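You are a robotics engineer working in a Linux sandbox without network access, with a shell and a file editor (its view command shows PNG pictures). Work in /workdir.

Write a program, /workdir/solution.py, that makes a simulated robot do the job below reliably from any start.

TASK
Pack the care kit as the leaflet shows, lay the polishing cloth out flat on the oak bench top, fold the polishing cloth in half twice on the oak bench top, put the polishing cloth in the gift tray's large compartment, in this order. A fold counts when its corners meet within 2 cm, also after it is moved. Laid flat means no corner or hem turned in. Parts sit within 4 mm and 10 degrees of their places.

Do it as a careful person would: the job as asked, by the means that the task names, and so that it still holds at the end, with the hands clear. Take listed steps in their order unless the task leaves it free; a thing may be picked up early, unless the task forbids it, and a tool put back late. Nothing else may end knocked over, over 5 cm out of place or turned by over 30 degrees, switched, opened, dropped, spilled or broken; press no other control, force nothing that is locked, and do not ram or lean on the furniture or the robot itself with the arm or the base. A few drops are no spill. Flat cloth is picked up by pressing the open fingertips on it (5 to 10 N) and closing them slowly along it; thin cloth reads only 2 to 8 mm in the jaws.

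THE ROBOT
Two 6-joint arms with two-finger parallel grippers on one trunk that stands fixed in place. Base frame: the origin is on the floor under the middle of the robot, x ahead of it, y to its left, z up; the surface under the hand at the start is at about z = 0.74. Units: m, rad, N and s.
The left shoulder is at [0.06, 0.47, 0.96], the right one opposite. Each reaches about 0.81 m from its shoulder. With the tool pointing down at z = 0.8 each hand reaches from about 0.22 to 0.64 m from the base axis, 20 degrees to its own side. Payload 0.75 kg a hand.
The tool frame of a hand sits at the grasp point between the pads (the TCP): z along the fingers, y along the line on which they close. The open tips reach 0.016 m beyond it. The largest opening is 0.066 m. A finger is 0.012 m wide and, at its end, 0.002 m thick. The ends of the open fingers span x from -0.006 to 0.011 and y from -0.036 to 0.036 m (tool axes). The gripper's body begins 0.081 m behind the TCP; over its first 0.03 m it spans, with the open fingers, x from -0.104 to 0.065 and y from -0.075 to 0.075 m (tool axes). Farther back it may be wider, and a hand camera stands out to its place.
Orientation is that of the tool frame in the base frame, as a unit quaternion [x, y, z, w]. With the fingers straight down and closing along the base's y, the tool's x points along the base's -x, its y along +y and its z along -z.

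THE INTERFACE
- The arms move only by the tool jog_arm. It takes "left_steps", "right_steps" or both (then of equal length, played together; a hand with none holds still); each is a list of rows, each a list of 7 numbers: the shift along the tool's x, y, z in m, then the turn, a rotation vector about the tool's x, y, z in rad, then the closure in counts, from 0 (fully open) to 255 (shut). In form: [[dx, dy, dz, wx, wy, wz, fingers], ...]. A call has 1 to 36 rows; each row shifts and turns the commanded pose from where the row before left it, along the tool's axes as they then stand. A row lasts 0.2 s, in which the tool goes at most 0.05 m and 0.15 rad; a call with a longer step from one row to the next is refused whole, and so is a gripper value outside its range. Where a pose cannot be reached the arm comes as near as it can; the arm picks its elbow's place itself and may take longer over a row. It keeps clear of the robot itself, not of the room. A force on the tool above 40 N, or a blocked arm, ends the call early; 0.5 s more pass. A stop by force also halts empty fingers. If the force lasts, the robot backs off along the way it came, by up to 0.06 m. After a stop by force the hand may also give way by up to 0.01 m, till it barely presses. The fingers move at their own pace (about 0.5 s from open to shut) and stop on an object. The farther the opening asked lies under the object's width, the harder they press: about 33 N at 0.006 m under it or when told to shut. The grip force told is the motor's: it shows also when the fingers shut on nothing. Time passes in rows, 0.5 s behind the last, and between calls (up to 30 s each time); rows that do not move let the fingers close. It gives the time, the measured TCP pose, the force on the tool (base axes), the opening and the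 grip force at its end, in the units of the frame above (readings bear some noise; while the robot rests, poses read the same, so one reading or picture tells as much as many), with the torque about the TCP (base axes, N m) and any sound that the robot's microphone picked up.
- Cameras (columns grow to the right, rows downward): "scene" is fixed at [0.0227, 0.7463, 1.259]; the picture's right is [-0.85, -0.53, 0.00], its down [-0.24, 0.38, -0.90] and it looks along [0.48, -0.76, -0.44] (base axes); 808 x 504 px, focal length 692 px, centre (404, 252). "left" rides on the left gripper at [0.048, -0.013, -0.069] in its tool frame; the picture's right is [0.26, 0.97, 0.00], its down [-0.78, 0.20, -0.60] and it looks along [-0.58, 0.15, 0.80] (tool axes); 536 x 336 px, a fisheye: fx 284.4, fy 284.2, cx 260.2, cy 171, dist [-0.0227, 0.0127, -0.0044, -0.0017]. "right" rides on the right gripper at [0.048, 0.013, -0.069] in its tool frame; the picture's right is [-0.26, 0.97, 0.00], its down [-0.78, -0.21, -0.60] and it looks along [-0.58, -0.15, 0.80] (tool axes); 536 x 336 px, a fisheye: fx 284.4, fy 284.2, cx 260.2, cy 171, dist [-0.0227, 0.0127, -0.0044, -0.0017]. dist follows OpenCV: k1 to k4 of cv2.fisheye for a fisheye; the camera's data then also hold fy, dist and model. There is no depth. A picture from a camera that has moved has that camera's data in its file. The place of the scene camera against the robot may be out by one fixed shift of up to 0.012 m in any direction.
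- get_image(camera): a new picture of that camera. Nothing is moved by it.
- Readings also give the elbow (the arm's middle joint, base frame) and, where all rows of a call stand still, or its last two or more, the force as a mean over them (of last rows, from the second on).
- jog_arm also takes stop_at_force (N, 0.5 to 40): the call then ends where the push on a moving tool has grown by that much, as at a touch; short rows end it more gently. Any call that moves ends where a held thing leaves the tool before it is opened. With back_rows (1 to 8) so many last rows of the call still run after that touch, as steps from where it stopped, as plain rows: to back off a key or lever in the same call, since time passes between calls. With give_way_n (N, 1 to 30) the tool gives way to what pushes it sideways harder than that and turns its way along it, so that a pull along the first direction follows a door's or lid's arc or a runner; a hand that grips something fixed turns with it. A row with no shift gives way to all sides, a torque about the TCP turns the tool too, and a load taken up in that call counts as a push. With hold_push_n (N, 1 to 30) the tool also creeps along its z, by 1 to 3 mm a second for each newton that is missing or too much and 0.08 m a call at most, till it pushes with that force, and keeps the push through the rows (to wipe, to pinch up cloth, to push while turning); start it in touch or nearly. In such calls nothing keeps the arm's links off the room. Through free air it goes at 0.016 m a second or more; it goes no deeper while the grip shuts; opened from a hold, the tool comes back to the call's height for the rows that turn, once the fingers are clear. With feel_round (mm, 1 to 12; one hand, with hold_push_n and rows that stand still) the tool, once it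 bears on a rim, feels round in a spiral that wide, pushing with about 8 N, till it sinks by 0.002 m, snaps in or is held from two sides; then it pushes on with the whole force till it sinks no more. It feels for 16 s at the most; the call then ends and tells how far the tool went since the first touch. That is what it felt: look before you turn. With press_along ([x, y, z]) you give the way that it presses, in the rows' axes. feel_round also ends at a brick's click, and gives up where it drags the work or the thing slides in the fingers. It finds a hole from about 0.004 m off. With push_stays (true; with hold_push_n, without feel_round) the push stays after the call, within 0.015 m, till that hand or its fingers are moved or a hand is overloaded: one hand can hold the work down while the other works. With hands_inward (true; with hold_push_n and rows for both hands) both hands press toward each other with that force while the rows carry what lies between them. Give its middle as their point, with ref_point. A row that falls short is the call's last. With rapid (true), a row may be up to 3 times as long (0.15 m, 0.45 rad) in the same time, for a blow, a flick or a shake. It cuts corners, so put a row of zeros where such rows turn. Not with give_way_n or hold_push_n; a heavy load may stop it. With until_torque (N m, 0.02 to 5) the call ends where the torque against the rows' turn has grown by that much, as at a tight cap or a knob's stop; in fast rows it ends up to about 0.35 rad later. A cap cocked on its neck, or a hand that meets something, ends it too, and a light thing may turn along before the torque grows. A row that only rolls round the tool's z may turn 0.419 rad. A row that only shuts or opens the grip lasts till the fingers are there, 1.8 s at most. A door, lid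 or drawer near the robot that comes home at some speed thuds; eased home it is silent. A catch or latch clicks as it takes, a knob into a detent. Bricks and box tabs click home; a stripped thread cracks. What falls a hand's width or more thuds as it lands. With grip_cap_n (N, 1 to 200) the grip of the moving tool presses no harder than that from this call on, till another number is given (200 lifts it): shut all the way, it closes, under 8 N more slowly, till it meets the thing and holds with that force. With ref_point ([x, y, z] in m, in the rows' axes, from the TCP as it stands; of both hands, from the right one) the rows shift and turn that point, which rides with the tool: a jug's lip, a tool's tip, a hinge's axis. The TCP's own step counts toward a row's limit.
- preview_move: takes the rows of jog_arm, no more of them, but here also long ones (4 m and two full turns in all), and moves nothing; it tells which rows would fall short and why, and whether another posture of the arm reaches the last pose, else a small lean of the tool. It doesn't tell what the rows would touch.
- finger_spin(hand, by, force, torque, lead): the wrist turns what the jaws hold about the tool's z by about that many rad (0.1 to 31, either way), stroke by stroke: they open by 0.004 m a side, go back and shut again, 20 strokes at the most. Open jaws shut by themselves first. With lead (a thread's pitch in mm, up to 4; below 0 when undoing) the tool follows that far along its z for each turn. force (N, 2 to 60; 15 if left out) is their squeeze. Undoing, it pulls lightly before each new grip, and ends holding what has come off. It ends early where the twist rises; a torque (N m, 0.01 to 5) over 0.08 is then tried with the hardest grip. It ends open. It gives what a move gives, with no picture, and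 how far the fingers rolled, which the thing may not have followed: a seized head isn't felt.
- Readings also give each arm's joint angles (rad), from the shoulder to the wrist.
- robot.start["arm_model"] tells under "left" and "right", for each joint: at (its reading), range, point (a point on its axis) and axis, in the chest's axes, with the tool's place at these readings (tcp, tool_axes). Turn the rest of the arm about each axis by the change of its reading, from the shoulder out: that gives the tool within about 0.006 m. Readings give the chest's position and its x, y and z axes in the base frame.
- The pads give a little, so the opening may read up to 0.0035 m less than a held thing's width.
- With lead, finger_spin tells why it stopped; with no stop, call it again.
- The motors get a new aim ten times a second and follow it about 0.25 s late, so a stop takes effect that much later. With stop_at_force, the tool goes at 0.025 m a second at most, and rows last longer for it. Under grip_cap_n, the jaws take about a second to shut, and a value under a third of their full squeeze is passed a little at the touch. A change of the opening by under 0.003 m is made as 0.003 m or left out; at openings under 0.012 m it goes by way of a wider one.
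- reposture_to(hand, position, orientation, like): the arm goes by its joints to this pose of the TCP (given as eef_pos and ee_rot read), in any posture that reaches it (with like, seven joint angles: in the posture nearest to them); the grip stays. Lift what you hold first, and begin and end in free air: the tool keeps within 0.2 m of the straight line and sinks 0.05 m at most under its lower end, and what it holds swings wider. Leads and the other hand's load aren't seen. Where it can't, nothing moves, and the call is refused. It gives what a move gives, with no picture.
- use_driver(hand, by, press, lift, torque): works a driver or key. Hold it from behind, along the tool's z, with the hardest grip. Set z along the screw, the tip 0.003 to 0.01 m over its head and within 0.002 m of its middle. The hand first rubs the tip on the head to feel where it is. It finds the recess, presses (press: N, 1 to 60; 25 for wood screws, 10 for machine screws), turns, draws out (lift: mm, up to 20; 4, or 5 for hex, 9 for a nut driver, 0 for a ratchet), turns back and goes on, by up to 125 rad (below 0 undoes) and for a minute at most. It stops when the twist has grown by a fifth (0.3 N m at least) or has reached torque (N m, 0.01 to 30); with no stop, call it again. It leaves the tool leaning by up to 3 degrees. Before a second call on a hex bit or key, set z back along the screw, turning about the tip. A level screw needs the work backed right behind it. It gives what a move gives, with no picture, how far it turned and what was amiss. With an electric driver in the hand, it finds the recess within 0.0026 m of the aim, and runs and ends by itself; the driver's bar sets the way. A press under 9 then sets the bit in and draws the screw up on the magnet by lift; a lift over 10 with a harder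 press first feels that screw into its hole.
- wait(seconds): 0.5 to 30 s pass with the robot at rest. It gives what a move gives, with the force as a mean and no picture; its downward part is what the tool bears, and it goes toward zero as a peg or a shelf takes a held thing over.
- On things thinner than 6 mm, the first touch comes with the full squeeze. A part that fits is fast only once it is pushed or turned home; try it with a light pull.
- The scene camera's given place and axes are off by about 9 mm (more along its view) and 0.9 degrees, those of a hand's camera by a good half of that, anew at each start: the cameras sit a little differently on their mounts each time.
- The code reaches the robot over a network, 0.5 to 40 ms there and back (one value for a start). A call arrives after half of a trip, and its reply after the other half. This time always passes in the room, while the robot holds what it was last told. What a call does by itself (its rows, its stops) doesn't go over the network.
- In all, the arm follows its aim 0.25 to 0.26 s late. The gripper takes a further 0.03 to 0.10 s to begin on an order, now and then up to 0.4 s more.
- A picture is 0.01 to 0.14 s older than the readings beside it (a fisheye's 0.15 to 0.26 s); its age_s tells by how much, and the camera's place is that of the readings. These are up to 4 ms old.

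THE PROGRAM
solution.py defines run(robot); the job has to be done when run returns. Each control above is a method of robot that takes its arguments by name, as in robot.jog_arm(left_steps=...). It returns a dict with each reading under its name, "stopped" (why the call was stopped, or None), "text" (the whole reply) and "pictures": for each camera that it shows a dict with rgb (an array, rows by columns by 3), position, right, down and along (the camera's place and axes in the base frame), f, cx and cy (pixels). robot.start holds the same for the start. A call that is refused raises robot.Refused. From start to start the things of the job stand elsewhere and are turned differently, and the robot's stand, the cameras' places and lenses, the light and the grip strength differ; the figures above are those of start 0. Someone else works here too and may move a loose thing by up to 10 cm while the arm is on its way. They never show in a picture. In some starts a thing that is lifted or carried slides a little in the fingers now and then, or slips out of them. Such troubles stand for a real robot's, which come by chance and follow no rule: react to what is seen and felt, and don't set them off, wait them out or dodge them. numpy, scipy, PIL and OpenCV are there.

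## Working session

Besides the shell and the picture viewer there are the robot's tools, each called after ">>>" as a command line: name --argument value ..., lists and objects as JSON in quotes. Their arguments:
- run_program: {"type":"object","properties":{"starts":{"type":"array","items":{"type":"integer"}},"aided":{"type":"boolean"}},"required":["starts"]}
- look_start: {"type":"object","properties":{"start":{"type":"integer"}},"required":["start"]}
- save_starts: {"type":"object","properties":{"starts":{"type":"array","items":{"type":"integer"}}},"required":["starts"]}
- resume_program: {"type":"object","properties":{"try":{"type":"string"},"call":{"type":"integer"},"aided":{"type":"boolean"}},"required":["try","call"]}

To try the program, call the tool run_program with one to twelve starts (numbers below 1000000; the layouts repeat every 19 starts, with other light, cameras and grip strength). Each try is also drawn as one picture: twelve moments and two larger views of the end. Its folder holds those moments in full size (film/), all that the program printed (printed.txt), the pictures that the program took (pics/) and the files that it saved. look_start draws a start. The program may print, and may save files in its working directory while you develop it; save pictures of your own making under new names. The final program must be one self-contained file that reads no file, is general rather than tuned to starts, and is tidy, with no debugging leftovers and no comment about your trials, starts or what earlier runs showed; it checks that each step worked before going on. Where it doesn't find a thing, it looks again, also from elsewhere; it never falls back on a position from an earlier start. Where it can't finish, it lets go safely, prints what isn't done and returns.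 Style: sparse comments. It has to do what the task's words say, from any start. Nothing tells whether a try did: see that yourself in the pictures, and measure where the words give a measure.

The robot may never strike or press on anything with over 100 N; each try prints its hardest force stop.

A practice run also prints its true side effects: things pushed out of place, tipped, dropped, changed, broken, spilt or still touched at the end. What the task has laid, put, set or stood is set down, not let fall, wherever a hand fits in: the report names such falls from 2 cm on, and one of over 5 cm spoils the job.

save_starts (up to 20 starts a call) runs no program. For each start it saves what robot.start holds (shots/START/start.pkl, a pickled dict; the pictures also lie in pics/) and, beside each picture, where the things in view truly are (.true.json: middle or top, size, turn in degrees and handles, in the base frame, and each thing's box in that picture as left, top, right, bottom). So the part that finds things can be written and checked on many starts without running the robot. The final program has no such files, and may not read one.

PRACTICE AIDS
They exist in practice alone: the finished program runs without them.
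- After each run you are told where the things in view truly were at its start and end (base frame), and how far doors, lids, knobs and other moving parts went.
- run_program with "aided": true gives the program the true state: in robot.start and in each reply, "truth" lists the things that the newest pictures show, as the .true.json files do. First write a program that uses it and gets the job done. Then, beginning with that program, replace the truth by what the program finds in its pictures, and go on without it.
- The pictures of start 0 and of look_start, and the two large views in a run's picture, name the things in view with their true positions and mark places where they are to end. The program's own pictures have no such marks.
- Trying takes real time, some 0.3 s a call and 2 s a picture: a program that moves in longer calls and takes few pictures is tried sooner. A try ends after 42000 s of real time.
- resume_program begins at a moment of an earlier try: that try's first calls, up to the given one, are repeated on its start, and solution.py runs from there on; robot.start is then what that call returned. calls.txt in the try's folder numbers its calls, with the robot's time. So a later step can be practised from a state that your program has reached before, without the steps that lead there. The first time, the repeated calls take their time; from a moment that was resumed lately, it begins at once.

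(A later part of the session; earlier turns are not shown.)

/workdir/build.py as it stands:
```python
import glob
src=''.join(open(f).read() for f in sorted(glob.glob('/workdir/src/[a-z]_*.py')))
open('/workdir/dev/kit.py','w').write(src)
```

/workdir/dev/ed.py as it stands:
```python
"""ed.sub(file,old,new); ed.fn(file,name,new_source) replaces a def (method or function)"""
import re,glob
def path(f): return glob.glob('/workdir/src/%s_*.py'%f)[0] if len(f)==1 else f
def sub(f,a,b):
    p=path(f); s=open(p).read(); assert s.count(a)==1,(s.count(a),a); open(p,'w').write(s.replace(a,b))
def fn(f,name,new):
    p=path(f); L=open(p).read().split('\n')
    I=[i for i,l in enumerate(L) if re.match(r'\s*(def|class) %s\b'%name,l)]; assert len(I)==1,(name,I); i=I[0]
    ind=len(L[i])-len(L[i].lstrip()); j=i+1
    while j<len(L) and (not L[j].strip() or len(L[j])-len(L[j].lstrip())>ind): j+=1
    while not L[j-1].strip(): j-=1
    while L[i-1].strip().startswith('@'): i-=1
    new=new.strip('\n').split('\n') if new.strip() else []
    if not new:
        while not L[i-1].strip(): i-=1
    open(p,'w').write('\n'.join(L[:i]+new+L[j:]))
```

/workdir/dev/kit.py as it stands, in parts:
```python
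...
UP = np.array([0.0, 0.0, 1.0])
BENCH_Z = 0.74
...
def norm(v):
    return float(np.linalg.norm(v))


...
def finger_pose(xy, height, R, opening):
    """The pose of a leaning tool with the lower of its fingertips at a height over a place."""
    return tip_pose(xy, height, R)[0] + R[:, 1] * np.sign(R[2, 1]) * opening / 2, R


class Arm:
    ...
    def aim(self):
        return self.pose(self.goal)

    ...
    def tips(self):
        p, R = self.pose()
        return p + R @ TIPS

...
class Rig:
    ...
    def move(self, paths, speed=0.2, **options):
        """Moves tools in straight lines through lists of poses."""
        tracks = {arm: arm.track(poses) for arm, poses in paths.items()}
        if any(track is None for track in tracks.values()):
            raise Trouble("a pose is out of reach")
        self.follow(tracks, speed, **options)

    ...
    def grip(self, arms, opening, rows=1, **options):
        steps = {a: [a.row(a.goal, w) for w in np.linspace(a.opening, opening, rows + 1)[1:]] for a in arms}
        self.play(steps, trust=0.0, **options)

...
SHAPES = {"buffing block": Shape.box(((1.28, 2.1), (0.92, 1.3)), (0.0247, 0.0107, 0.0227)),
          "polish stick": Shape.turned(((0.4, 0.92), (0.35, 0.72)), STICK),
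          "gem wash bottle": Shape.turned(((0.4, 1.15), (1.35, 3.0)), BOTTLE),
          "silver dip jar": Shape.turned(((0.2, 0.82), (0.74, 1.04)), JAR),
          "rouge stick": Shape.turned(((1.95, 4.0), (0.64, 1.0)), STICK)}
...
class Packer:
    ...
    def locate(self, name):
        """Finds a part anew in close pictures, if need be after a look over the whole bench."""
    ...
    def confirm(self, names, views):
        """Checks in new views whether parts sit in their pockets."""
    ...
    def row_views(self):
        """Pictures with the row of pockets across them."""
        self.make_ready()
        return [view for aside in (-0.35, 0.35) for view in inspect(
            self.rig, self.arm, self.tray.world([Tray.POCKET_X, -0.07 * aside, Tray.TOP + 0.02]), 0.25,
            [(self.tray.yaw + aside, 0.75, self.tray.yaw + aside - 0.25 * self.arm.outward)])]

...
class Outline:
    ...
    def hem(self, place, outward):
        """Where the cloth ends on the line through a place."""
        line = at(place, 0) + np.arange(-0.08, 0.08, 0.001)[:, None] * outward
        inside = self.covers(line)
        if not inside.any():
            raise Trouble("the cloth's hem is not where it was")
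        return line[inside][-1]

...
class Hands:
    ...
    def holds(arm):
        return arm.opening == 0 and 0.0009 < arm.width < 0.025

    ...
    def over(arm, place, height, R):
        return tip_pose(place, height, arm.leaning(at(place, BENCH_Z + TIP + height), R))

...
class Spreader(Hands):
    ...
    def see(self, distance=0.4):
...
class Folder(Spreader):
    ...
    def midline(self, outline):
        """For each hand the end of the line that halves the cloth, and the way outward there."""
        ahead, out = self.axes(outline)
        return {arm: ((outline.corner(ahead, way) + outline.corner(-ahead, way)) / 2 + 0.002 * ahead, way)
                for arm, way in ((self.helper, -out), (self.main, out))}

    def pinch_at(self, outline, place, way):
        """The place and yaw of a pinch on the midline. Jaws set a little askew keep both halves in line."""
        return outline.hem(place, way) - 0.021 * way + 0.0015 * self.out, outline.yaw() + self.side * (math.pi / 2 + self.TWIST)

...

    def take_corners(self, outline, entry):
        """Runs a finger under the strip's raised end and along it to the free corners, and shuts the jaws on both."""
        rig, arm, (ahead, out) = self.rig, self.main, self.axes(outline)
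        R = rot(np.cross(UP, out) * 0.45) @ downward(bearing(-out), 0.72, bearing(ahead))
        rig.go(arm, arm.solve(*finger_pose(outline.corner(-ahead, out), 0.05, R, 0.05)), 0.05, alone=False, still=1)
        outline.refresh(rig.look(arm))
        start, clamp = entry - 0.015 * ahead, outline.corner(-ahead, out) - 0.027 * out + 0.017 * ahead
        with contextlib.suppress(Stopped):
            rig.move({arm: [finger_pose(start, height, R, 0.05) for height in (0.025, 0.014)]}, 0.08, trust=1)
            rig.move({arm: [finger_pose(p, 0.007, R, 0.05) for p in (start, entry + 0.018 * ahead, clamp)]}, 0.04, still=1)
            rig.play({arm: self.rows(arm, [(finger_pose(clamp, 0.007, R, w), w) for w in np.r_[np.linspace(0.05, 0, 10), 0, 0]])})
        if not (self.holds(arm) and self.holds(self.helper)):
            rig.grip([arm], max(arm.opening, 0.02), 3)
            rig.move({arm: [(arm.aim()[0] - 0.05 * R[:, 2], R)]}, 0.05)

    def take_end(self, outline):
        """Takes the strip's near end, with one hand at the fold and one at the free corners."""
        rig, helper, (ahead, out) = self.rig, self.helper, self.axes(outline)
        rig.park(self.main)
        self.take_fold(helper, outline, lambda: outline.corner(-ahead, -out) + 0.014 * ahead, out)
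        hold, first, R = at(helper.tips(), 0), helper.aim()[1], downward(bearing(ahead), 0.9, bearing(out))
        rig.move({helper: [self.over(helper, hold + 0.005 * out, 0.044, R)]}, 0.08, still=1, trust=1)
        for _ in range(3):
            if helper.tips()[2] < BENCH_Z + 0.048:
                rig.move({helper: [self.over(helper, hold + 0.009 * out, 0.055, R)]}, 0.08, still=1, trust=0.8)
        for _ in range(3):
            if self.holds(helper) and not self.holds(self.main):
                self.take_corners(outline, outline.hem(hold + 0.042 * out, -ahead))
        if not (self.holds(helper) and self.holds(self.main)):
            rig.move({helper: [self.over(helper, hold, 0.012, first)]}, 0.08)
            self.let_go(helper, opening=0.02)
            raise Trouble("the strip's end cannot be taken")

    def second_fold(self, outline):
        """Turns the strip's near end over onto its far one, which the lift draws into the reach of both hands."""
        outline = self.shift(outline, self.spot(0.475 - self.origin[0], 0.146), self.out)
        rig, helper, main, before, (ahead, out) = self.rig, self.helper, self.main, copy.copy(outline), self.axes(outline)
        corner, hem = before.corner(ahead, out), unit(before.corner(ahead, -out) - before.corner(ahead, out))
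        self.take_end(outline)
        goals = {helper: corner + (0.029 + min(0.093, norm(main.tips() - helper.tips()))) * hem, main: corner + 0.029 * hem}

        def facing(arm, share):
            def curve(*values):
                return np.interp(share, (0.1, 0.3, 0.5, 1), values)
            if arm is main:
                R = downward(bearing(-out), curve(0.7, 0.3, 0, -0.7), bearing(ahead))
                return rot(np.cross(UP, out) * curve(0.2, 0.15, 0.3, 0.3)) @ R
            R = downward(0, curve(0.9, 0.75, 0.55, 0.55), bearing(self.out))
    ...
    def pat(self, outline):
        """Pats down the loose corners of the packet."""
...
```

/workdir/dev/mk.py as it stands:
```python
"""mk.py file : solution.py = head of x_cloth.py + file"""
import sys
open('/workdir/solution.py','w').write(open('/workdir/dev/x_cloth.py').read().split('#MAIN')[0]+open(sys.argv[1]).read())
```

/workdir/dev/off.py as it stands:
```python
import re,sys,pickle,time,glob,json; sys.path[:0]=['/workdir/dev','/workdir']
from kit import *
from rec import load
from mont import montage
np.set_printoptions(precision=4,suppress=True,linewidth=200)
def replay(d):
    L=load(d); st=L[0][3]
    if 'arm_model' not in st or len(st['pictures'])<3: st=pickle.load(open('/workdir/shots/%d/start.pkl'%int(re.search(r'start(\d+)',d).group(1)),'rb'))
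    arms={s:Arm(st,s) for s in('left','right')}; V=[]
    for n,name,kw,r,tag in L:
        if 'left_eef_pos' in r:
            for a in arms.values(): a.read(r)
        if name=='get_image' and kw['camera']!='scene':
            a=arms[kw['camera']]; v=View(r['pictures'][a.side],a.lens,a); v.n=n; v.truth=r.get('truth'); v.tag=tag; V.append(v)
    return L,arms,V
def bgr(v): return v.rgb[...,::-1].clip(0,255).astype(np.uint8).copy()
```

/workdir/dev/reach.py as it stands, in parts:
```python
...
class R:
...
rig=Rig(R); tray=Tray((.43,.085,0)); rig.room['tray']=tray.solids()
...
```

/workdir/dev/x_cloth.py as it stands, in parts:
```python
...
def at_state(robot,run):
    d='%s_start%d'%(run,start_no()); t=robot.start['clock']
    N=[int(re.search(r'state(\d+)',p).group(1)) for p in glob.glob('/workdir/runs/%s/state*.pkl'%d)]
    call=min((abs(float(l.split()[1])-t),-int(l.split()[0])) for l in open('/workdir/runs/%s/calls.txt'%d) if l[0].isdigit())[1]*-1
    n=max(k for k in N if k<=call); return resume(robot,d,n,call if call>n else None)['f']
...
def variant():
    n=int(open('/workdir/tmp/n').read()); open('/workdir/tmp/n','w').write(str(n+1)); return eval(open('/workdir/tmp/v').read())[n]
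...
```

```bash
cd /workdir; cat src/i_packer.py; grep -n "def support" -A22 src/h_parts.py
```

```text
class Packer:
    """Stands the parts in their pockets: one hand carries them, the other one's camera helps to aim."""
    BACK = 0.05

    def __init__(self, rig, tray, bench, arm):
        self.rig, self.tray, self.bench, self.arm, self.watcher = rig, tray, bench, arm, rig.other(arm)
        self.parts, self.done, self.held, self.source = {}, set(), None, None

    def note(self, name, part):
        self.parts[name], self.rig.room[name] = part, [part.solid()] if part else []
        self.tray.contents = [part.solid() for part in self.parts.values() if part]
        self.done.discard(name)

    def screens(self, name):
        return [solid for other in ("tray", *SHAPES) if other != name for solid in self.rig.room.get(other, [])]

    def sightings(self, name, views):
        return Part.sightings(name, views, self.rig.room.get("leaflet", []))

    def review(self, views):
        """Looks in new views for the parts that are missing or no longer where they were."""
        for name in SHAPES:
            if self.parts.get(name):
                part = self.parts[name].fitted(views, (6, 3), (0.003,) * 3 + (0.03,) * 3, self.screens(name))
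                share, count = part.support(views, self.screens(name))
                if share > 0.25 or count < 100 * len(views) ** 0.5:
                    continue
            found = (Part.find(name, views, near, self.screens(name)) for near in self.sightings(name, views))
            self.note(name, next(filter(None, found), None))

    def likely_places(self, name):
        for _ in range(2):
            if self.parts.get(name):
                yield self.parts[name].centre
        for ahead in (0.32, 0.38):
            for arm in self.rig.arms:
                self.rig.park(arm)
            views = sweep(self.rig, ahead)
            views += inspect(self.rig, self.arm, at(self.tray.place + (0, 0.17 * self.arm.outward, 0), BENCH_Z), 0.35,
                             ((-1.4, 0.6), (ahead, 0.5)))
            find_tray(self.rig, self.tray, self.watcher, views)
            self.review(views)
            yield from self.sightings(name, views)

    def locate(self, name):
        """Finds a part anew in close pictures, if need be after a look over the whole bench."""
        for attempt, near in enumerate(self.likely_places(name)):
            ahead = bearing(near - self.arm.chain.shoulder) + 0.4 * math.sin(2 * attempt)
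            views = inspect(self.rig, self.arm, near, 0.22, ((ahead + 1.2, 0.6), (ahead, 0.15), (ahead - 1.0, 0.65)))
            if norm((near - self.tray.pocket(name))[:2]) < 0.02 and self.confirm([name], views):
                return self.parts[name]
            self.note(name, Part.find(name, views, near, self.screens(name), self.parts.get(name)))
            found = self.parts[name]
            self.review(views)
            if found:
                return found
        raise Trouble(f"the {name} is nowhere to be seen")

    def seats(self, name):
        """The poses in which a part sits in its pocket."""
        shape = SHAPES[name]
        turns = [rz(k * math.pi / 12) for k in range(24)] if shape.radius else [np.eye(3), rx(math.pi), ry(math.pi), rz(math.pi)]
        return [Part(name, self.tray.pocket(name) + shape.half[2] * UP, rz(self.tray.yaw) @ R) for R in turns]

    def nearest_seat(self, part):
        seat = max(self.seats(part.name), key=lambda s: np.trace(s.R.T @ part.R))
        return Part(part.name, seat.centre, swing(part.R[:, 2], UP) @ part.R) if part.shape.radius else seat

    def rests(self, part):
        """Groups of like poses on free parts of the bench, in which a part can be set down to be taken better."""
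        shape, shoulder = part.shape, self.arm.chain.shoulder
        places = [at(shoulder + reach * heading(a), BENCH_Z + 0.004) for reach in (0.33, 0.37, 0.41) for a in np.arange(-0.7, 0.4, 0.1)]
        places.sort(key=lambda p: norm(p - part.centre) - 10 * min(0.11, self.rig.gap(p[None], ("bench", part.name))))
        for place in [p for p in places if p[0] > self.bench.front + 0.11][:6:2]:
            upright, lying = at(place, BENCH_Z + shape.half[2]), at(place, BENCH_Z + (shape.radius or shape.half[0]))
            yield [Part(part.name, upright, rz(yaw) @ rx(flip)) for flip in (0, math.pi)[:1 if shape.radius else 2]
                   for yaw in np.arange(-3, 3, 0.3)]
            for yaw in bearing(place - shoulder) + self.arm.outward * np.array([1.2, -1.1, 1.9]):
                yield [Part(part.name, lying, rz(yaw) @ ry(-math.pi / 2) @ rz(spin)) for spin in (0, math.pi)]

    def strain(self, name, poses, opening, ample):
        """A cost for how awkward and tight some poses of the hand are; infinite if one cannot be taken."""
        spare = 0.0 if self.held else 0.003
        joints = [self.arm.solve(*pose, 0.006 + 2 * spare) for pose in poses]
        if any(q is None or q[4] < 0.2 or abs(q[3]) > 1.5 or np.abs(q - joints[0]).max() > 1 for q in joints):
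            return math.inf
        room = min(self.rig.hand_gap(pose, opening, (name,), ("bench", "board")) for pose in poses)
        floor = self.rig.gap(poses[0][0] + finger_points(round(opening, 3)) @ poses[0][1].T, (name,))
        if room < spare or floor < spare - 0.002:
            return math.inf
        stretch = norm(self.arm.chain.links(joints[0])[0][3] - self.arm.chain.shoulder) / self.arm.chain.span
        return 200 * max(0.0, ample - room) + 0.1 * abs(joints[0][5]) + max(0.0, 0.6 - joints[0][4]) + 10 * max(0.0, stretch - 0.93)

    def grasps(self, part):
        """For each slant of the fingers against the part's axis, the best pose and opening to take it with."""
        def fault(slant, below, depth, play):
            over_foot = top + shape.half[2] - below - depth * math.cos(slant) - 0.005 * abs(math.sin(slant))
            return 20 * abs(below - 0.007 - 0.01 * abs(slant)) + 60 * (0.029 - depth - play) + 120 * max(0.0, 0.028 - over_foot)
        shape, level = part.shape, bearing(part.R[2])
        frames = [[rz(level + k * math.pi / 12) for k in range(24)]] if shape.radius else [
            [rx(flip) @ rz(k * math.pi / 2)] for flip in (0, math.pi) for k in range(4)]
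        top = shape.profile[shape.profile[:, 0] > shape.radius - 0.0003, 2].max() if shape.radius else shape.half[2]
        floor = part.surface()[:, 2].min() + 0.0025
        for group, slant in itertools.product(frames, np.arange(-2.7, 2.71, 0.15)):
            holds = sorted((fault(slant, *hold), *hold) for hold in
                           itertools.product((0.008, 0.011, 0.015, 0.022, 0.03), (0.011, 0.007, 0.004), (0.018, 0.011)))
            options = [(math.inf,)]
            for frame in group:
                R = part.R @ frame @ downward(0, slant)
                if R[2, 2] > -0.45 or abs(R[2, 1]) > 0.33 or not shape.radius and abs(slant) > 1.6:
                    continue
                width = 2 * (shape.radius or abs(frame[:, 1] @ shape.half))
                for cost, below, depth, play in holds:
                    cost += abs(R[2, 1]) + 0.6 * abs(slant - 0.25)
                    p = part.centre + (top - below) * part.R @ frame[:, 2] - R @ (TIPS - depth * UP)
                    opening = min(OPEN, width + play)
                    if cost < options[-1][0] and p[2] + (finger_points(round(opening, 3)) @ R[2]).min() > floor:
                        cost += self.strain(part.name, [(p - s * self.BACK * R[:, 2], R) for s in (0, 0.4, 1)], opening, 0.011)
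                        if cost < options[-1][0]:
                            held = Part(part.name, part.centre, part.R @ frame if shape.radius else part.R)
                            options.append((cost, (p, R), opening, held.seen_from((p, R))))
            yield from options[1:][-1:]

    def placing(self, held, opening, goals):
        """The cost of the easiest of the goals for a part in the hand, and that goal."""
        def cost(goal):
            p, R = held.carrier(goal)
            return self.strain(held.name, [(p, R), (p + 0.04 * UP, R), (p - self.BACK * R[:, 2], R)], opening, 0.007)
        return min(((cost(goal), goal) for goal in goals), key=lambda option: option[0])

    def transfer(self, grasps, goals):
        """The grasp with which a part gets most easily to one of the goals, and that goal; None if there is none."""
        least, best = math.inf, None
        for cost, pose, opening, held in sorted(grasps, key=lambda grasp: grasp[0]):
            if cost < least:
                more, goal = self.placing(held, opening - 0.006, goals)
                if cost + more < least:
                    least, best = cost + more, ((pose, opening, held), goal)
        return best

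    def plan(self, part):
        """The best grasp and, unless it leads straight to the pocket, a rest from which another grasp does."""
        grasps, seats = list(self.grasps(part)), self.seats(part.name)
        direct, detours = self.transfer(grasps, seats), []
        if direct:
            return direct[0], None
        for detour in filter(None, (self.transfer(grasps, rests) for rests in self.rests(part))):
            if self.transfer(self.grasps(detour[1]), seats):
                return detour
            detours.append(detour)
        if not detours:
            raise Trouble(f"there is no room to take the {part.name}")
        return detours[0]

    def take(self, part, pose, opening, held):
        rig, arm, (p, R) = self.rig, self.arm, pose
        rig.go(arm, arm.solve(p - self.BACK * R[:, 2], R), opening, still=1)
        view = rig.look(arm)
        seen = part.fitted([view], (12, 6, 3), (0.004, 0.004, 0, 0, 0, 0))
        if seen.support([view])[0] < 0.12 or norm(seen.centre - part.centre) > 0.008:
            raise Trouble(f"the {part.name} has moved")
        p = p + (seen.centre - part.centre) @ R[:, 1] * R[:, 1]
        rig.move({arm: [(p - 0.028 * R[:, 2], R)]}, 0.06, trust=1)
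        rig.move({arm: [(p - 0.012 * R[:, 2], R)]}, 0.04)
        rig.move({arm: [(p, R)]}, 0.04, trust=0)
        held = held.carried_by((p, R)).seen_from(arm.pose())
        rig.grip([arm], max(0.0, opening - 0.026), 5)
        rig.grip([arm], 0.0)
        if not opening - 0.026 < arm.width < opening - 0.005:
            rig.grip([arm], opening, 3)
            raise Trouble(f"the fingers have missed the {part.name}")
        self.note(part.name, None)
        self.held, self.source, arm.load = held, held.carried_by(arm.pose()), held.surface()
        rig.move({arm: [(p + 0.03 * UP, R)]}, 0.06)

    def watch(self):
        """Measures with both hands' cameras how the part sits in the hand; tells whether the tray is there."""
        pocket = self.tray.pocket(self.held.name)
        views = self.tray.follow([self.rig.look(arm) for arm in self.rig.arms])
        if not views or norm(self.tray.pocket(self.held.name) - pocket) > 0.012:
            return False
        part = self.held.carried_by(self.arm.pose()).fitted(views, (14, 10, 5, 3))
        if part.support(views)[0] < 0.35:
            part = Part.find(part.name, views, part.centre, known=part) or part
        if part.support(views)[0] > 0.15:
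            self.held = part.seen_from(self.arm.pose())
        self.rig.room["tray"] = self.tray.solids()
        return True

    def bring(self, attempt):
        """Holds the part over its pocket, with the other hand's camera beside it."""
        rig, arm = self.rig, self.arm
        cost, seat = self.placing(self.held, arm.width + 0.012, self.seats(self.held.name))
        p, R = self.held.carrier(seat)
        if cost < math.inf:
            rig.go(arm, arm.solve(p + 0.04 * UP, R), speed=0.15)
        elif norm(self.offset()[:2]) > 0.01:
            raise Trouble(f"the {seat.name}'s pocket is out of reach")
        posts = self.posts(at(seat.centre, Tray.TOP + 0.02))
        for q in posts[attempt % 4:] + posts:
            with contextlib.suppress(Trouble):
                return rig.go(self.watcher, q, OPEN, alone=False, still=1)

    def posts(self, target):
        """Joint angles from which the watcher has a free view of a target, the best first."""
        (p, R), side, options = self.arm.pose(), self.arm.outward, []
        things = np.vstack([p + HAND_BODY @ R.T] + [part.surface() for part in self.parts.values() if part]) - target
        own = self.arm.camera(self.arm.q)[0] - target
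        for distance, aside, slant in itertools.product((0.21, 0.28), (-0.1, 0.2, 0.5, 0.8, 1.1), (0.6, 0.8)):
            q = viewpoint(self.rig, self.watcher, target, distance, aside * side, slant, aside * side, (-0.33, -0.12 * side, 0.94))
            if q is not None:
                sight = unit(self.watcher.camera(q)[0] - target)
                clear = np.linalg.norm(np.cross(things[things @ sight > 0], sight), axis=1).min(initial=0.035)
                options.append((2 * distance + abs(angle(sight, UP) - 0.75) - 30 * clear - math.sin(angle(sight, own)), q))
        return [q for _, q in sorted(options, key=lambda option: option[0])]

    def foot(self):
        """The lower end of the held part, in tool axes."""
        axis = self.held.R[:, 2]
        return self.held.centre - axis * self.held.shape.half[2] * np.sign(self.arm.pose()[1][2] @ axis)

    def offset(self):
        """Where the held part's lower end is, from the middle of its pocket's mouth."""
        p, R = self.arm.pose()
        return p + R @ self.foot() - at(self.tray.pocket(self.held.name), Tray.TOP)

    def aimed(self, offset):
        """The tool's pose that holds the part upright at such an offset."""
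        p, R = self.held.carrier(self.nearest_seat(self.held.carried_by(self.arm.pose())))
        return p + offset + (Tray.TOP - Tray.FLOOR) * UP, R

    def enters(self, aside):
        """Lines the part up a little aside of its pocket's middle and tries whether it goes in."""
        for _ in range(3):
            self.rig.home_in(self.arm, self.aimed(aside + 0.005 * UP), self.foot())
            self.watch()
            miss = norm((self.offset() - aside)[:2])
            if not 0.0015 < miss < 0.01:
                break
        if miss < 0.003:
            self.lower(-0.005, 0.02)
        if self.offset()[2] < -0.001:
            self.lower(-0.009, 0.02)
            self.watch()
        return self.offset()[2] < -0.004 and norm(self.offset()[:2]) < 0.006

    def lower(self, height, speed):
        """Moves the part straight up or down to a height over its pocket's mouth."""
        p, R = self.arm.aim()
        self.rig.move({self.arm: [(at(p, Tray.TOP + height - R[2] @ self.foot()), R)]}, speed, trust=0, still=1)

    def insert(self):
        for attempt in range(7):
            self.bring(attempt)
            if not self.watch():
                find_tray(self.rig, self.tray, self.watcher)
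            elif self.enters(0.001 * (attempt > 1) * heading(2.5 * attempt)):
                self.lower(Tray.FLOOR - Tray.TOP, 0.03)
                return self.release()
            self.lower(0.018, 0.05)
        raise Trouble(f"the {self.held.name} does not go into its pocket")

    def set_down(self, *rests):
        """Puts the held part on the bench, or failing that back where it was."""
        arm, held = self.arm, self.held
        groups = itertools.chain([[rest] for rest in rests], self.rests(held.carried_by(arm.pose())))
        options = (self.placing(held, arm.width + 0.012, goals) for goals in groups)
        p, R = held.carrier(next((goal for cost, goal in options if cost < math.inf), self.source))
        self.rig.go(arm, arm.solve(p + 0.03 * UP, R), speed=0.15, trust=1)
        self.rig.move({arm: [(p - 0.002 * UP, R)]}, 0.03, trust=0)
        self.release()

    def release(self):
        rig, arm = self.rig, self.arm
        if self.held and arm.width > 0.01:
            self.note(self.held.name, self.held.carried_by(arm.pose()))
        if arm.opening < max(0.001, arm.width - 0.003):
            rig.grip([arm], min(OPEN, arm.width + 0.012), 3)
        self.held, arm.load, (p, R) = None, np.zeros((0, 3)), arm.aim()
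        rig.move({arm: [(p - self.BACK * R[:, 2], R)]}, 0.06, still=1)

    def confirm(self, names, views):
        """Checks in new views whether parts sit in their pockets."""
        views = self.tray.follow(views) or views
        for name in names:
            seat, screens = self.seats(name)[0], self.screens(name)
            part = seat.fitted(views, (8, 5, 3), (0.002, 0.002, 0.004, 0.03, 0.03, 0.03), screens)
            enough = 0.12 if name in self.done else 0.22
            self.done.discard(name)
            if norm((part.centre - seat.centre) * (1, 1, 0.8)) < 0.005 and part.support(views, screens)[0] > enough:
                self.note(name, part)
                self.done.add(name)
        return self.done.issuperset(names)

    def free_hand(self):
        """After a mishap, sets down what the hand still holds and backs it away."""
        if self.held and self.arm.width > 0.01:
            self.set_down()
        elif self.held or self.rig.arm_gap(self.arm, self.arm.q) < 0.01:
            self.release()

    def make_ready(self):
        self.free_hand()
        try:
            self.rig.park(self.watcher)
        except Trouble:
            self.rig.park(self.arm)
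            self.rig.park(self.watcher)

    def advance(self, name):
        """Takes a part one step toward its pocket."""
        self.make_ready()
        part = self.locate(name)
        if name not in self.done:
            grasp, rest = self.plan(part)
            self.take(part, *grasp)
            if rest:
                return self.set_down(rest)
            self.insert()
            self.confirm([name], [self.rig.look(arm) for arm in self.rig.arms])

    def row_views(self):
        """Pictures with the row of pockets across them."""
        self.make_ready()
        return [view for aside in (-0.35, 0.35) for view in inspect(
            self.rig, self.arm, self.tray.world([Tray.POCKET_X, -0.07 * aside, Tray.TOP + 0.02]), 0.25,
            [(self.tray.yaw + aside, 0.75, self.tray.yaw + aside - 0.25 * self.arm.outward)])]

    def pack(self):
        """Packs what is not yet packed, until a look at the whole kit finds nothing amiss."""
        for _ in range(4):
            for name, _ in itertools.product(SHAPES, range(3)):
                if name not in self.done:
                    with contextlib.suppress(Trouble):
                        self.advance(name)
            with contextlib.suppress(Trouble):
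                if self.confirm(SHAPES, self.row_views()):
                    return
        raise Trouble("not in its pocket: " + ", ".join(name for name in SHAPES if name not in self.done))
121:    def support(self, views, screens=()):
122-        """The share of the part's edges that the views bear out, and how many were in sight."""
123-        found = expected = 0
124-        for view in views:
125-            points, uv, n = self.match(view, 3, screens)
126-            found += (np.abs(((view.pixels(points) - uv) * n).sum(1)) < 1.5).sum()
127-            expected += view.sees(self.edges(view)[0], screens).sum()
128-        return found / max(expected, 1), expected
129-
130-    @staticmethod
131-    def sightings(name, views, decoys):
132-        """The places where most views agree on the part's hue, away from other things that have it."""
133-        def patches(view):
134-            count, labels, stats, middles = cv2.connectedComponentsWithStats(
135-                morph(SHAPES[name].has_hue(view.rgb) & (view.clear > 0), cv2.MORPH_CLOSE, 2).astype(np.uint8))
136-            ranges = np.linalg.norm(view.on_plane(middles, BENCH_Z + 0.05) - view.c, axis=1)
137-            small = stats[:, 2:4].max(1) * ranges / view.lens.f[0] < 0.11
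138-            return view.clear * (1 + (small[labels] & (labels > 0))).astype(np.uint8)
139-        plan = Plan((0.15, -0.6), (0.85, 0.75), 0.005)
140-        points = np.array([np.dstack([plan.xy, np.full(plan.shape, BENCH_Z + h)]) for h in np.arange(0.01, 0.075, 0.01)])
141-        votes = np.array([sample(patches(v), v.pixels(points), cv2.INTER_NEAREST) for v in views])
142-        score = ndimage.uniform_filter((votes == 2).sum(0) / ((votes > 0).sum(0) + 2), (1, 3, 3))
143-        points, score = points[score > 0.2], score[score > 0.2]
```

```bash
cd /workdir/dev; python3 - <<'EOF'
from ed import *
sub('i','''                if self.confirm(SHAPES, self.row_views()):
                    return
''','''                self.confirm(SHAPES, self.row_views())
                for name in [name for name in SHAPES if name not in self.done]:
                    self.locate(name)
            if self.done.issuperset(SHAPES):
                return
''')
sub('m','''/ 2 + 0.002 * ahead, way)''','''/ 2 + 0.001 * ahead, way)''')
sub('m','''- 0.021 * way + 0.0015 * self.out,''','''- 0.02 * way,''')
sub('m','''corner + (0.029 + min(0.093, norm(main.tips() - helper.tips()))) * hem, main: corner + 0.029 * hem''','''corner + (0.028 + min(0.093, norm(main.tips() - helper.tips()))) * hem, main: corner + 0.028 * hem''')
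sub('m','''            rig.grip([arm], max(arm.opening, 0.02), 3)
            rig.move({arm: [(arm.aim()[0] - 0.05 * R[:, 2], R)]}, 0.05)
''','''            rig.move({arm: [(arm.aim()[0] + 0.01 * UP, R)]}, 0.02, opening=max(arm.opening, 0.012))
            rig.move({arm: [(arm.aim()[0] - 0.03 * R[:, 2], R)]}, 0.05)
''')
sub('m','''        for _ in range(3):
            if helper.tips()[2] < BENCH_Z + 0.048:
                rig.move({helper: [self.over(helper, hold + 0.009 * out, 0.055, R)]}, 0.08, still=1, trust=0.8)
        for _ in range(3):
            if self.holds(helper) and not self.holds(self.main):
                self.take_corners''','''        for height in (0.055, 0.075, 0.09):
            if self.holds(helper) and not self.holds(self.main):
                for _ in range(3):
                    if helper.tips()[2] < BENCH_Z + height - 0.007:
                        rig.move({helper: [self.over(helper, hold + 0.16 * height * out, height, R)]}, 0.08, still=1, trust=0.8)
                self.take_corners''')
EOF
python3 ../build.py; cat > x_v.py <<'EOF'
@guarded
def run(robot):
    V=variant(); f=at_state(robot,V[0]); G.ctx['f']=f
    for st in V[1:]: exec(st,globals(),locals())
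    f.second_fold(f.see(.25)); f.pat(f.see(.25))
EOF
echo 0 > ../tmp/n; python3 mk.py x_v.py
```

```text
(no output)
```

>>> resume_program --try "150_start124" --call 430 --aided true

```text
start 124: the program ran to its end; ended at 838 s after 40 calls; force stops 0; side effects: care basket was pushed out of place; picture: runs/155_start124/film.png
truly, at the start (base frame, m): silver dip jar middle [0.447, 0.243, 0.772], turned -78.0 degrees; gem wash bottle middle [0.627, 0.261, 0.756], turned 88.0 degrees; rouge stick middle [0.301, 0.342, 0.75], turned 0.0 degrees; polish stick middle [0.315, 0.206, 0.77], turned 113.0 degrees; buffing block middle [0.326, 0.265, 0.771], turned -90.0 degrees; polishing cloth middle [0.592, -0.406, 0.759], its own corners [[0.633, -0.285, 0.781], [0.475, -0.374, 0.745], [0.54, -0.52, 0.745], [0.694, -0.422, 0.747]], 40% lying open; oak bench top top [0.645, 0.085, 0.74], turned -90.0 degrees; gift tray's large compartment top [0.396, 0.085, 0.745], turned -90.0 degrees; care goods board middle [0.44, 0.265, 0.744], turned -90.0 degrees; gift tray middle [0.43, 0.085, 0.753], turned -90.0 degrees; care kit leaflet middle [0.75, 0.059, 0.873], turned -93.0 degrees; small basket middle [0.588, -0.406, 0.77], turned -66.0 degrees
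truly, at the end (base frame, m): silver dip jar middle [0.518, 0.13, 0.769], turned -103.0 degrees; gem wash bottle middle [0.518, 0.079, 0.783], turned -47.0 degrees; rouge stick middle [0.517, 0.178, 0.777], turned 152.0 degrees; polish stick middle [0.518, -0.003, 0.777], turned 155.0 degrees; buffing block middle [0.517, 0.037, 0.768], turned 90.0 degrees; polishing cloth middle [0.448, -0.15, 0.746], its own corners [[0.588, -0.215, 0.741], [0.316, -0.18, 0.741], [0.307, -0.174, 0.743], [0.574, -0.229, 0.746]], 46% lying open; oak bench top top [0.645, 0.085, 0.74], turned -90.0 degrees; gift tray's large compartment top [0.394, 0.087, 0.745], turned -90.0 degrees; gift tray middle [0.429, 0.087, 0.753], turned -90.0 degrees; care goods board middle [0.437, 0.266, 0.744], turned -90.0 degrees; care kit leaflet middle [0.75, 0.059, 0.873], turned -93.0 degrees
```

```bash
cd /workdir/dev; cut -c1-150 ../runs/155_start124/log.txt
```

```text
 436  775  see@430  share 0.50 c[473, -172] short 76  w25.0/65.9 [[620,-219,1],[340,-222,1],[335,-227,5],[611,-233,6]] 0.52
 436  775   shift@436  share 0.50 c[473, -172] short 76  w25.0/65.9 [[620,-219,1],[340,-222,1],[335,-227,5],[611,-233,6]] 0.52
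 442  789    take_fold@437 left  w2.3/65.9 [[615,-219,1],[338,-226,1],[328,-223,6],[606,-232,6]] 0.51
 451  808    take_corners@444   w2.3/12.0 [[607,-218,1],[326,-213,1],[316,-210,4],[593,-233,6]] 0.47
 459  821    take_corners@452   w2.3/12.0 [[595,-216,1],[317,-197,1],[308,-190,3],[581,-230,6]] 0.44
 467  833    take_corners@460   w2.3/12.0 [[588,-215,1],[316,-179,1],[307,-172,1],[573,-229,6]] 0.40
 470  838   take_end@436 RAISED Trouble("the strip's end cannot be taken")
 470  838  second_fold@436 RAISED Trouble("the strip's end cannot be taken")
 470  838  EXC Trouble("the strip's end cannot be taken") [('run', 66), ('second_fold', 2382), ('take_end', 2375)]
```

```bash
cd /workdir/dev; python3 - <<'EOF'
from ed import *
sub('m','''for height in (0.055, 0.075, 0.09):''','''for height, aside, low in ((0.055, 0.042, 0.007), (0.072, 0.026, 0.004), (0.085, 0.02, 0.001)):''')
sub('m','''outline.hem(hold + 0.042 * out, -ahead))''','''outline.hem(hold + aside * out, -ahead), low)''')
sub('m','''def take_corners(self, outline, entry):''','''def take_corners(self, outline, entry, low):''')
sub('m','''finger_pose(p, 0.007, R, 0.05)''','''finger_pose(p, low, R, 0.05)''')
sub('m','''finger_pose(clamp, 0.007, R, w)''','''finger_pose(clamp, low, R, w)''')
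EOF
python3 ../build.py; echo 0 > ../tmp/n; python3 mk.py x_v.py
```

```text
(no output)
```

>>> resume_program --try "150_start124" --call 430 --aided true

```text
start 124: the program ran to its end; ended at 841 s after 40 calls; force stops 0; side effects: care basket was pushed out of place; picture: runs/156_start124/film.png
truly, at the start (base frame, m): silver dip jar middle [0.447, 0.243, 0.772], turned -78.0 degrees; gem wash bottle middle [0.627, 0.261, 0.756], turned 88.0 degrees; rouge stick middle [0.301, 0.342, 0.75], turned 0.0 degrees; polish stick middle [0.315, 0.206, 0.77], turned 113.0 degrees; buffing block middle [0.326, 0.265, 0.771], turned -90.0 degrees; polishing cloth middle [0.592, -0.406, 0.759], its own corners [[0.633, -0.285, 0.781], [0.475, -0.374, 0.745], [0.54, -0.52, 0.745], [0.694, -0.422, 0.747]], 40% lying open; oak bench top top [0.645, 0.085, 0.74], turned -90.0 degrees; gift tray's large compartment top [0.396, 0.085, 0.745], turned -90.0 degrees; care goods board middle [0.44, 0.265, 0.744], turned -90.0 degrees; gift tray middle [0.43, 0.085, 0.753], turned -90.0 degrees; care kit leaflet middle [0.75, 0.059, 0.873], turned -93.0 degrees; small basket middle [0.588, -0.406, 0.77], turned -66.0 degrees
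truly, at the end (base frame, m): silver dip jar middle [0.518, 0.13, 0.769], turned -103.0 degrees; gem wash bottle middle [0.518, 0.079, 0.783], turned -47.0 degrees; rouge stick middle [0.517, 0.178, 0.777], turned 152.0 degrees; polish stick middle [0.518, -0.003, 0.777], turned 155.0 degrees; buffing block middle [0.517, 0.037, 0.768], turned 90.0 degrees; polishing cloth middle [0.446, -0.151, 0.745], its own corners [[0.583, -0.216, 0.741], [0.32, -0.195, 0.741], [0.299, -0.189, 0.744], [0.569, -0.229, 0.746]], 46% lying open; oak bench top top [0.645, 0.085, 0.74], turned -90.0 degrees; gift tray's large compartment top [0.394, 0.087, 0.745], turned -90.0 degrees; gift tray middle [0.429, 0.087, 0.753], turned -90.0 degrees; care goods board middle [0.437, 0.266, 0.744], turned -90.0 degrees; care kit leaflet middle [0.75, 0.059, 0.873], turned -93.0 degrees
```

```bash
cd /workdir/dev; cut -c1-150 ../runs/156_start124/log.txt
```

```text
 436  775  see@430  share 0.50 c[473, -172] short 76  w25.0/65.9 [[620,-219,1],[340,-222,1],[335,-227,5],[611,-233,6]] 0.52
 436  775   shift@436  share 0.50 c[473, -172] short 76  w25.0/65.9 [[620,-219,1],[340,-222,1],[335,-227,5],[611,-233,6]] 0.52
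 442  789    take_fold@437 left  w2.3/65.9 [[616,-219,1],[337,-225,1],[328,-222,6],[606,-232,6]] 0.50
 451  809    take_corners@444   w2.3/12.0 [[606,-220,1],[326,-214,1],[317,-218,5],[594,-233,6]] 0.48
 459  822    take_corners@452   w2.3/12.0 [[597,-217,1],[319,-208,1],[307,-205,5],[584,-232,6]] 0.46
 463  827       arms apart -2
 466  834       near right trunk 0
 467  835    take_corners@460   w2.3/12.0 [[583,-216,1],[320,-195,1],[298,-190,1],[569,-230,6]] 0.42
 470  840   take_end@436 RAISED Trouble("the strip's end cannot be taken")
 470  840  second_fold@436 RAISED Trouble("the strip's end cannot be taken")
 470  840  EXC Trouble("the strip's end cannot be taken") [('run', 66), ('second_fold', 2382), ('take_end', 2375)]
```

```bash
cd /workdir/dev; python3 - <<'EOF'
from ed import *
sub('m','''for height, aside, low in ((0.055, 0.042, 0.007), (0.072, 0.026, 0.004), (0.085, 0.02, 0.001)):''','''for height, aside, low in ((0.055, 0.042, 0.007), (0.065, 0.032, 0.003)):''')
EOF
python3 ../build.py; echo 0 > ../tmp/n; echo "[('150','o=f.see(.25); a,b=f.axes(o); f.smooth(f.main,o,o.corner(-a,-b)+.015*b)'),('150','o=f.see(.25); a,b=f.axes(o); f.smooth(f.main,o,o.corner(-a,-b)+.015*b)')]" > ../tmp/v; python3 mk.py x_v.py
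```

```text
(no output)
```

>>> resume_program --try "150_start124" --call 430 --aided true

```text
start 124: the program ran to its end; ended at 888 s after 65 calls; force stops 0; side effects: care basket was pushed out of place; picture: runs/157_start124/film.png
truly, at the start (base frame, m): silver dip jar middle [0.447, 0.243, 0.772], turned -78.0 degrees; gem wash bottle middle [0.627, 0.261, 0.756], turned 88.0 degrees; rouge stick middle [0.301, 0.342, 0.75], turned 0.0 degrees; polish stick middle [0.315, 0.206, 0.77], turned 113.0 degrees; buffing block middle [0.326, 0.265, 0.771], turned -90.0 degrees; polishing cloth middle [0.592, -0.406, 0.759], its own corners [[0.633, -0.285, 0.781], [0.475, -0.374, 0.745], [0.54, -0.52, 0.745], [0.694, -0.422, 0.747]], 40% lying open; oak bench top top [0.645, 0.085, 0.74], turned -90.0 degrees; gift tray's large compartment top [0.396, 0.085, 0.745], turned -90.0 degrees; care goods board middle [0.44, 0.265, 0.744], turned -90.0 degrees; gift tray middle [0.43, 0.085, 0.753], turned -90.0 degrees; care kit leaflet middle [0.75, 0.059, 0.873], turned -93.0 degrees; small basket middle [0.588, -0.406, 0.77], turned -66.0 degrees
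truly, at the end (base frame, m): silver dip jar middle [0.518, 0.13, 0.769], turned -103.0 degrees; gem wash bottle middle [0.518, 0.079, 0.783], turned -47.0 degrees; rouge stick middle [0.517, 0.178, 0.777], turned 152.0 degrees; polish stick middle [0.518, -0.003, 0.777], turned 155.0 degrees; buffing block middle [0.517, 0.037, 0.768], turned 90.0 degrees; polishing cloth middle [0.371, -0.151, 0.747], its own corners [[0.431, -0.216, 0.741], [0.417, -0.233, 0.745], [0.443, -0.216, 0.743], [0.419, -0.225, 0.743]], 27% lying open; oak bench top top [0.645, 0.085, 0.74], turned -90.0 degrees; gift tray's large compartment top [0.394, 0.087, 0.745], turned -90.0 degrees; gift tray middle [0.429, 0.087, 0.753], turned -90.0 degrees; care goods board middle [0.437, 0.266, 0.744], turned -90.0 degrees; small basket middle [0.727, -0.473, 0.77], turned -90.0 degrees; care kit leaflet middle [0.75, 0.059, 0.873], turned -93.0 degrees
```

```bash
cd /workdir/dev; cut -c1-150 ../runs/157_start124/log.txt;  python3 n4.py 157_124
```

```text
 436  775  see@430  share 0.50 c[473, -172] short 76  w25.0/65.9 [[620,-219,1],[340,-222,1],[335,-227,5],[611,-233,6]] 0.52
 441  789  smooth@436 right  w25.0/11.8 [[592,-211,1],[313,-210,1],[308,-217,5],[583,-224,6]] 0.51
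 447  799  see@441  share 0.50 c[446, -159] short 73  w25.0/65.7 [[592,-211,1],[313,-210,1],[308,-217,5],[583,-224,6]] 0.51
 452  809    turn@447   w25.0/65.7 [[622,-221,1],[342,-226,1],[337,-232,5],[613,-235,6]] 0.50
 458  817    see@452  share 0.50 c[475, -174] short 74  w25.0/65.7 [[622,-221,1],[342,-226,1],[337,-232,5],[613,-235,6]] 0.50
 458  817   shift@447  share 0.50 c[475, -174] short 74  w25.0/65.7 [[622,-221,1],[342,-226,1],[337,-232,5],[613,-235,6]] 0.50
 464  831    take_fold@459 left  w3.2/65.7 [[622,-221,1],[343,-229,1],[332,-221,6],[610,-236,6]] 0.50
 471  848    take_corners@466   w3.2/4.2 [[609,-224,1],[334,-227,6],[331,-215,24],[595,-238,6]] 0.47
 471  848   take_end@458   w3.2/4.2 [[609,-224,1],[334,-227,6],[331,-215,24],[595,-238,6]] 0.47
 481  862   release [413, -118, 19] [405, -204, 15] [[430,-213,2],[416,-232,20],[425,-215,27],[417,-223,2]] 0.24
 483  866  second_fold@447   w18.5/18.7 [[431,-216,1],[417,-232,5],[443,-215,4],[419,-225,3]] 0.27
 490  879  see@483  share 0.25 c[373, -157] short 113  w18.5/65.9 [[431,-216,1],[417,-232,5],[443,-215,4],[419,-225,3]] 0.27
 490  879  F2 [[-12, -9, 2], [12, 1, 3], [-14, -16, 4]] 31 31
 490  879  size [147, 151] 0.25 
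 494  888  pat@490   w18.5/5.3 [[431,-216,1],[417,-233,5],[443,-216,3],[419,-225,3]] 0.27
 495  888  PAT [[12, 0, 2], [-12, -9, 2], [-14, -17, 4]] 31 31Traceback (most recent call last):
  File "/workdir/dev/n4.py", line 8, in <module>
    f,off=last(d); L,arms,V=replay(d)
                            ~~~~~~^^^
  File "/workdir/dev/off.py", line 8, in replay
    if 'arm_model' not in st or len(st['pictures'])<3: st=pickle.load(open('/workdir/shots/%d/start.pkl'%int(re.search(r'start(\d+)',d).group(1)),'rb'))
                                                                      ~~~~^^^^^^^^^^^^^^^^^^^^^^^^^^^^^^^^^^^^^^^^^^^^^^^^^^^^^^^^^^^^^^^^^^^^^^^^^^^^^
FileNotFoundError: [Errno 2] No such file or directory: '/workdir/shots/124/start.pkl'
```

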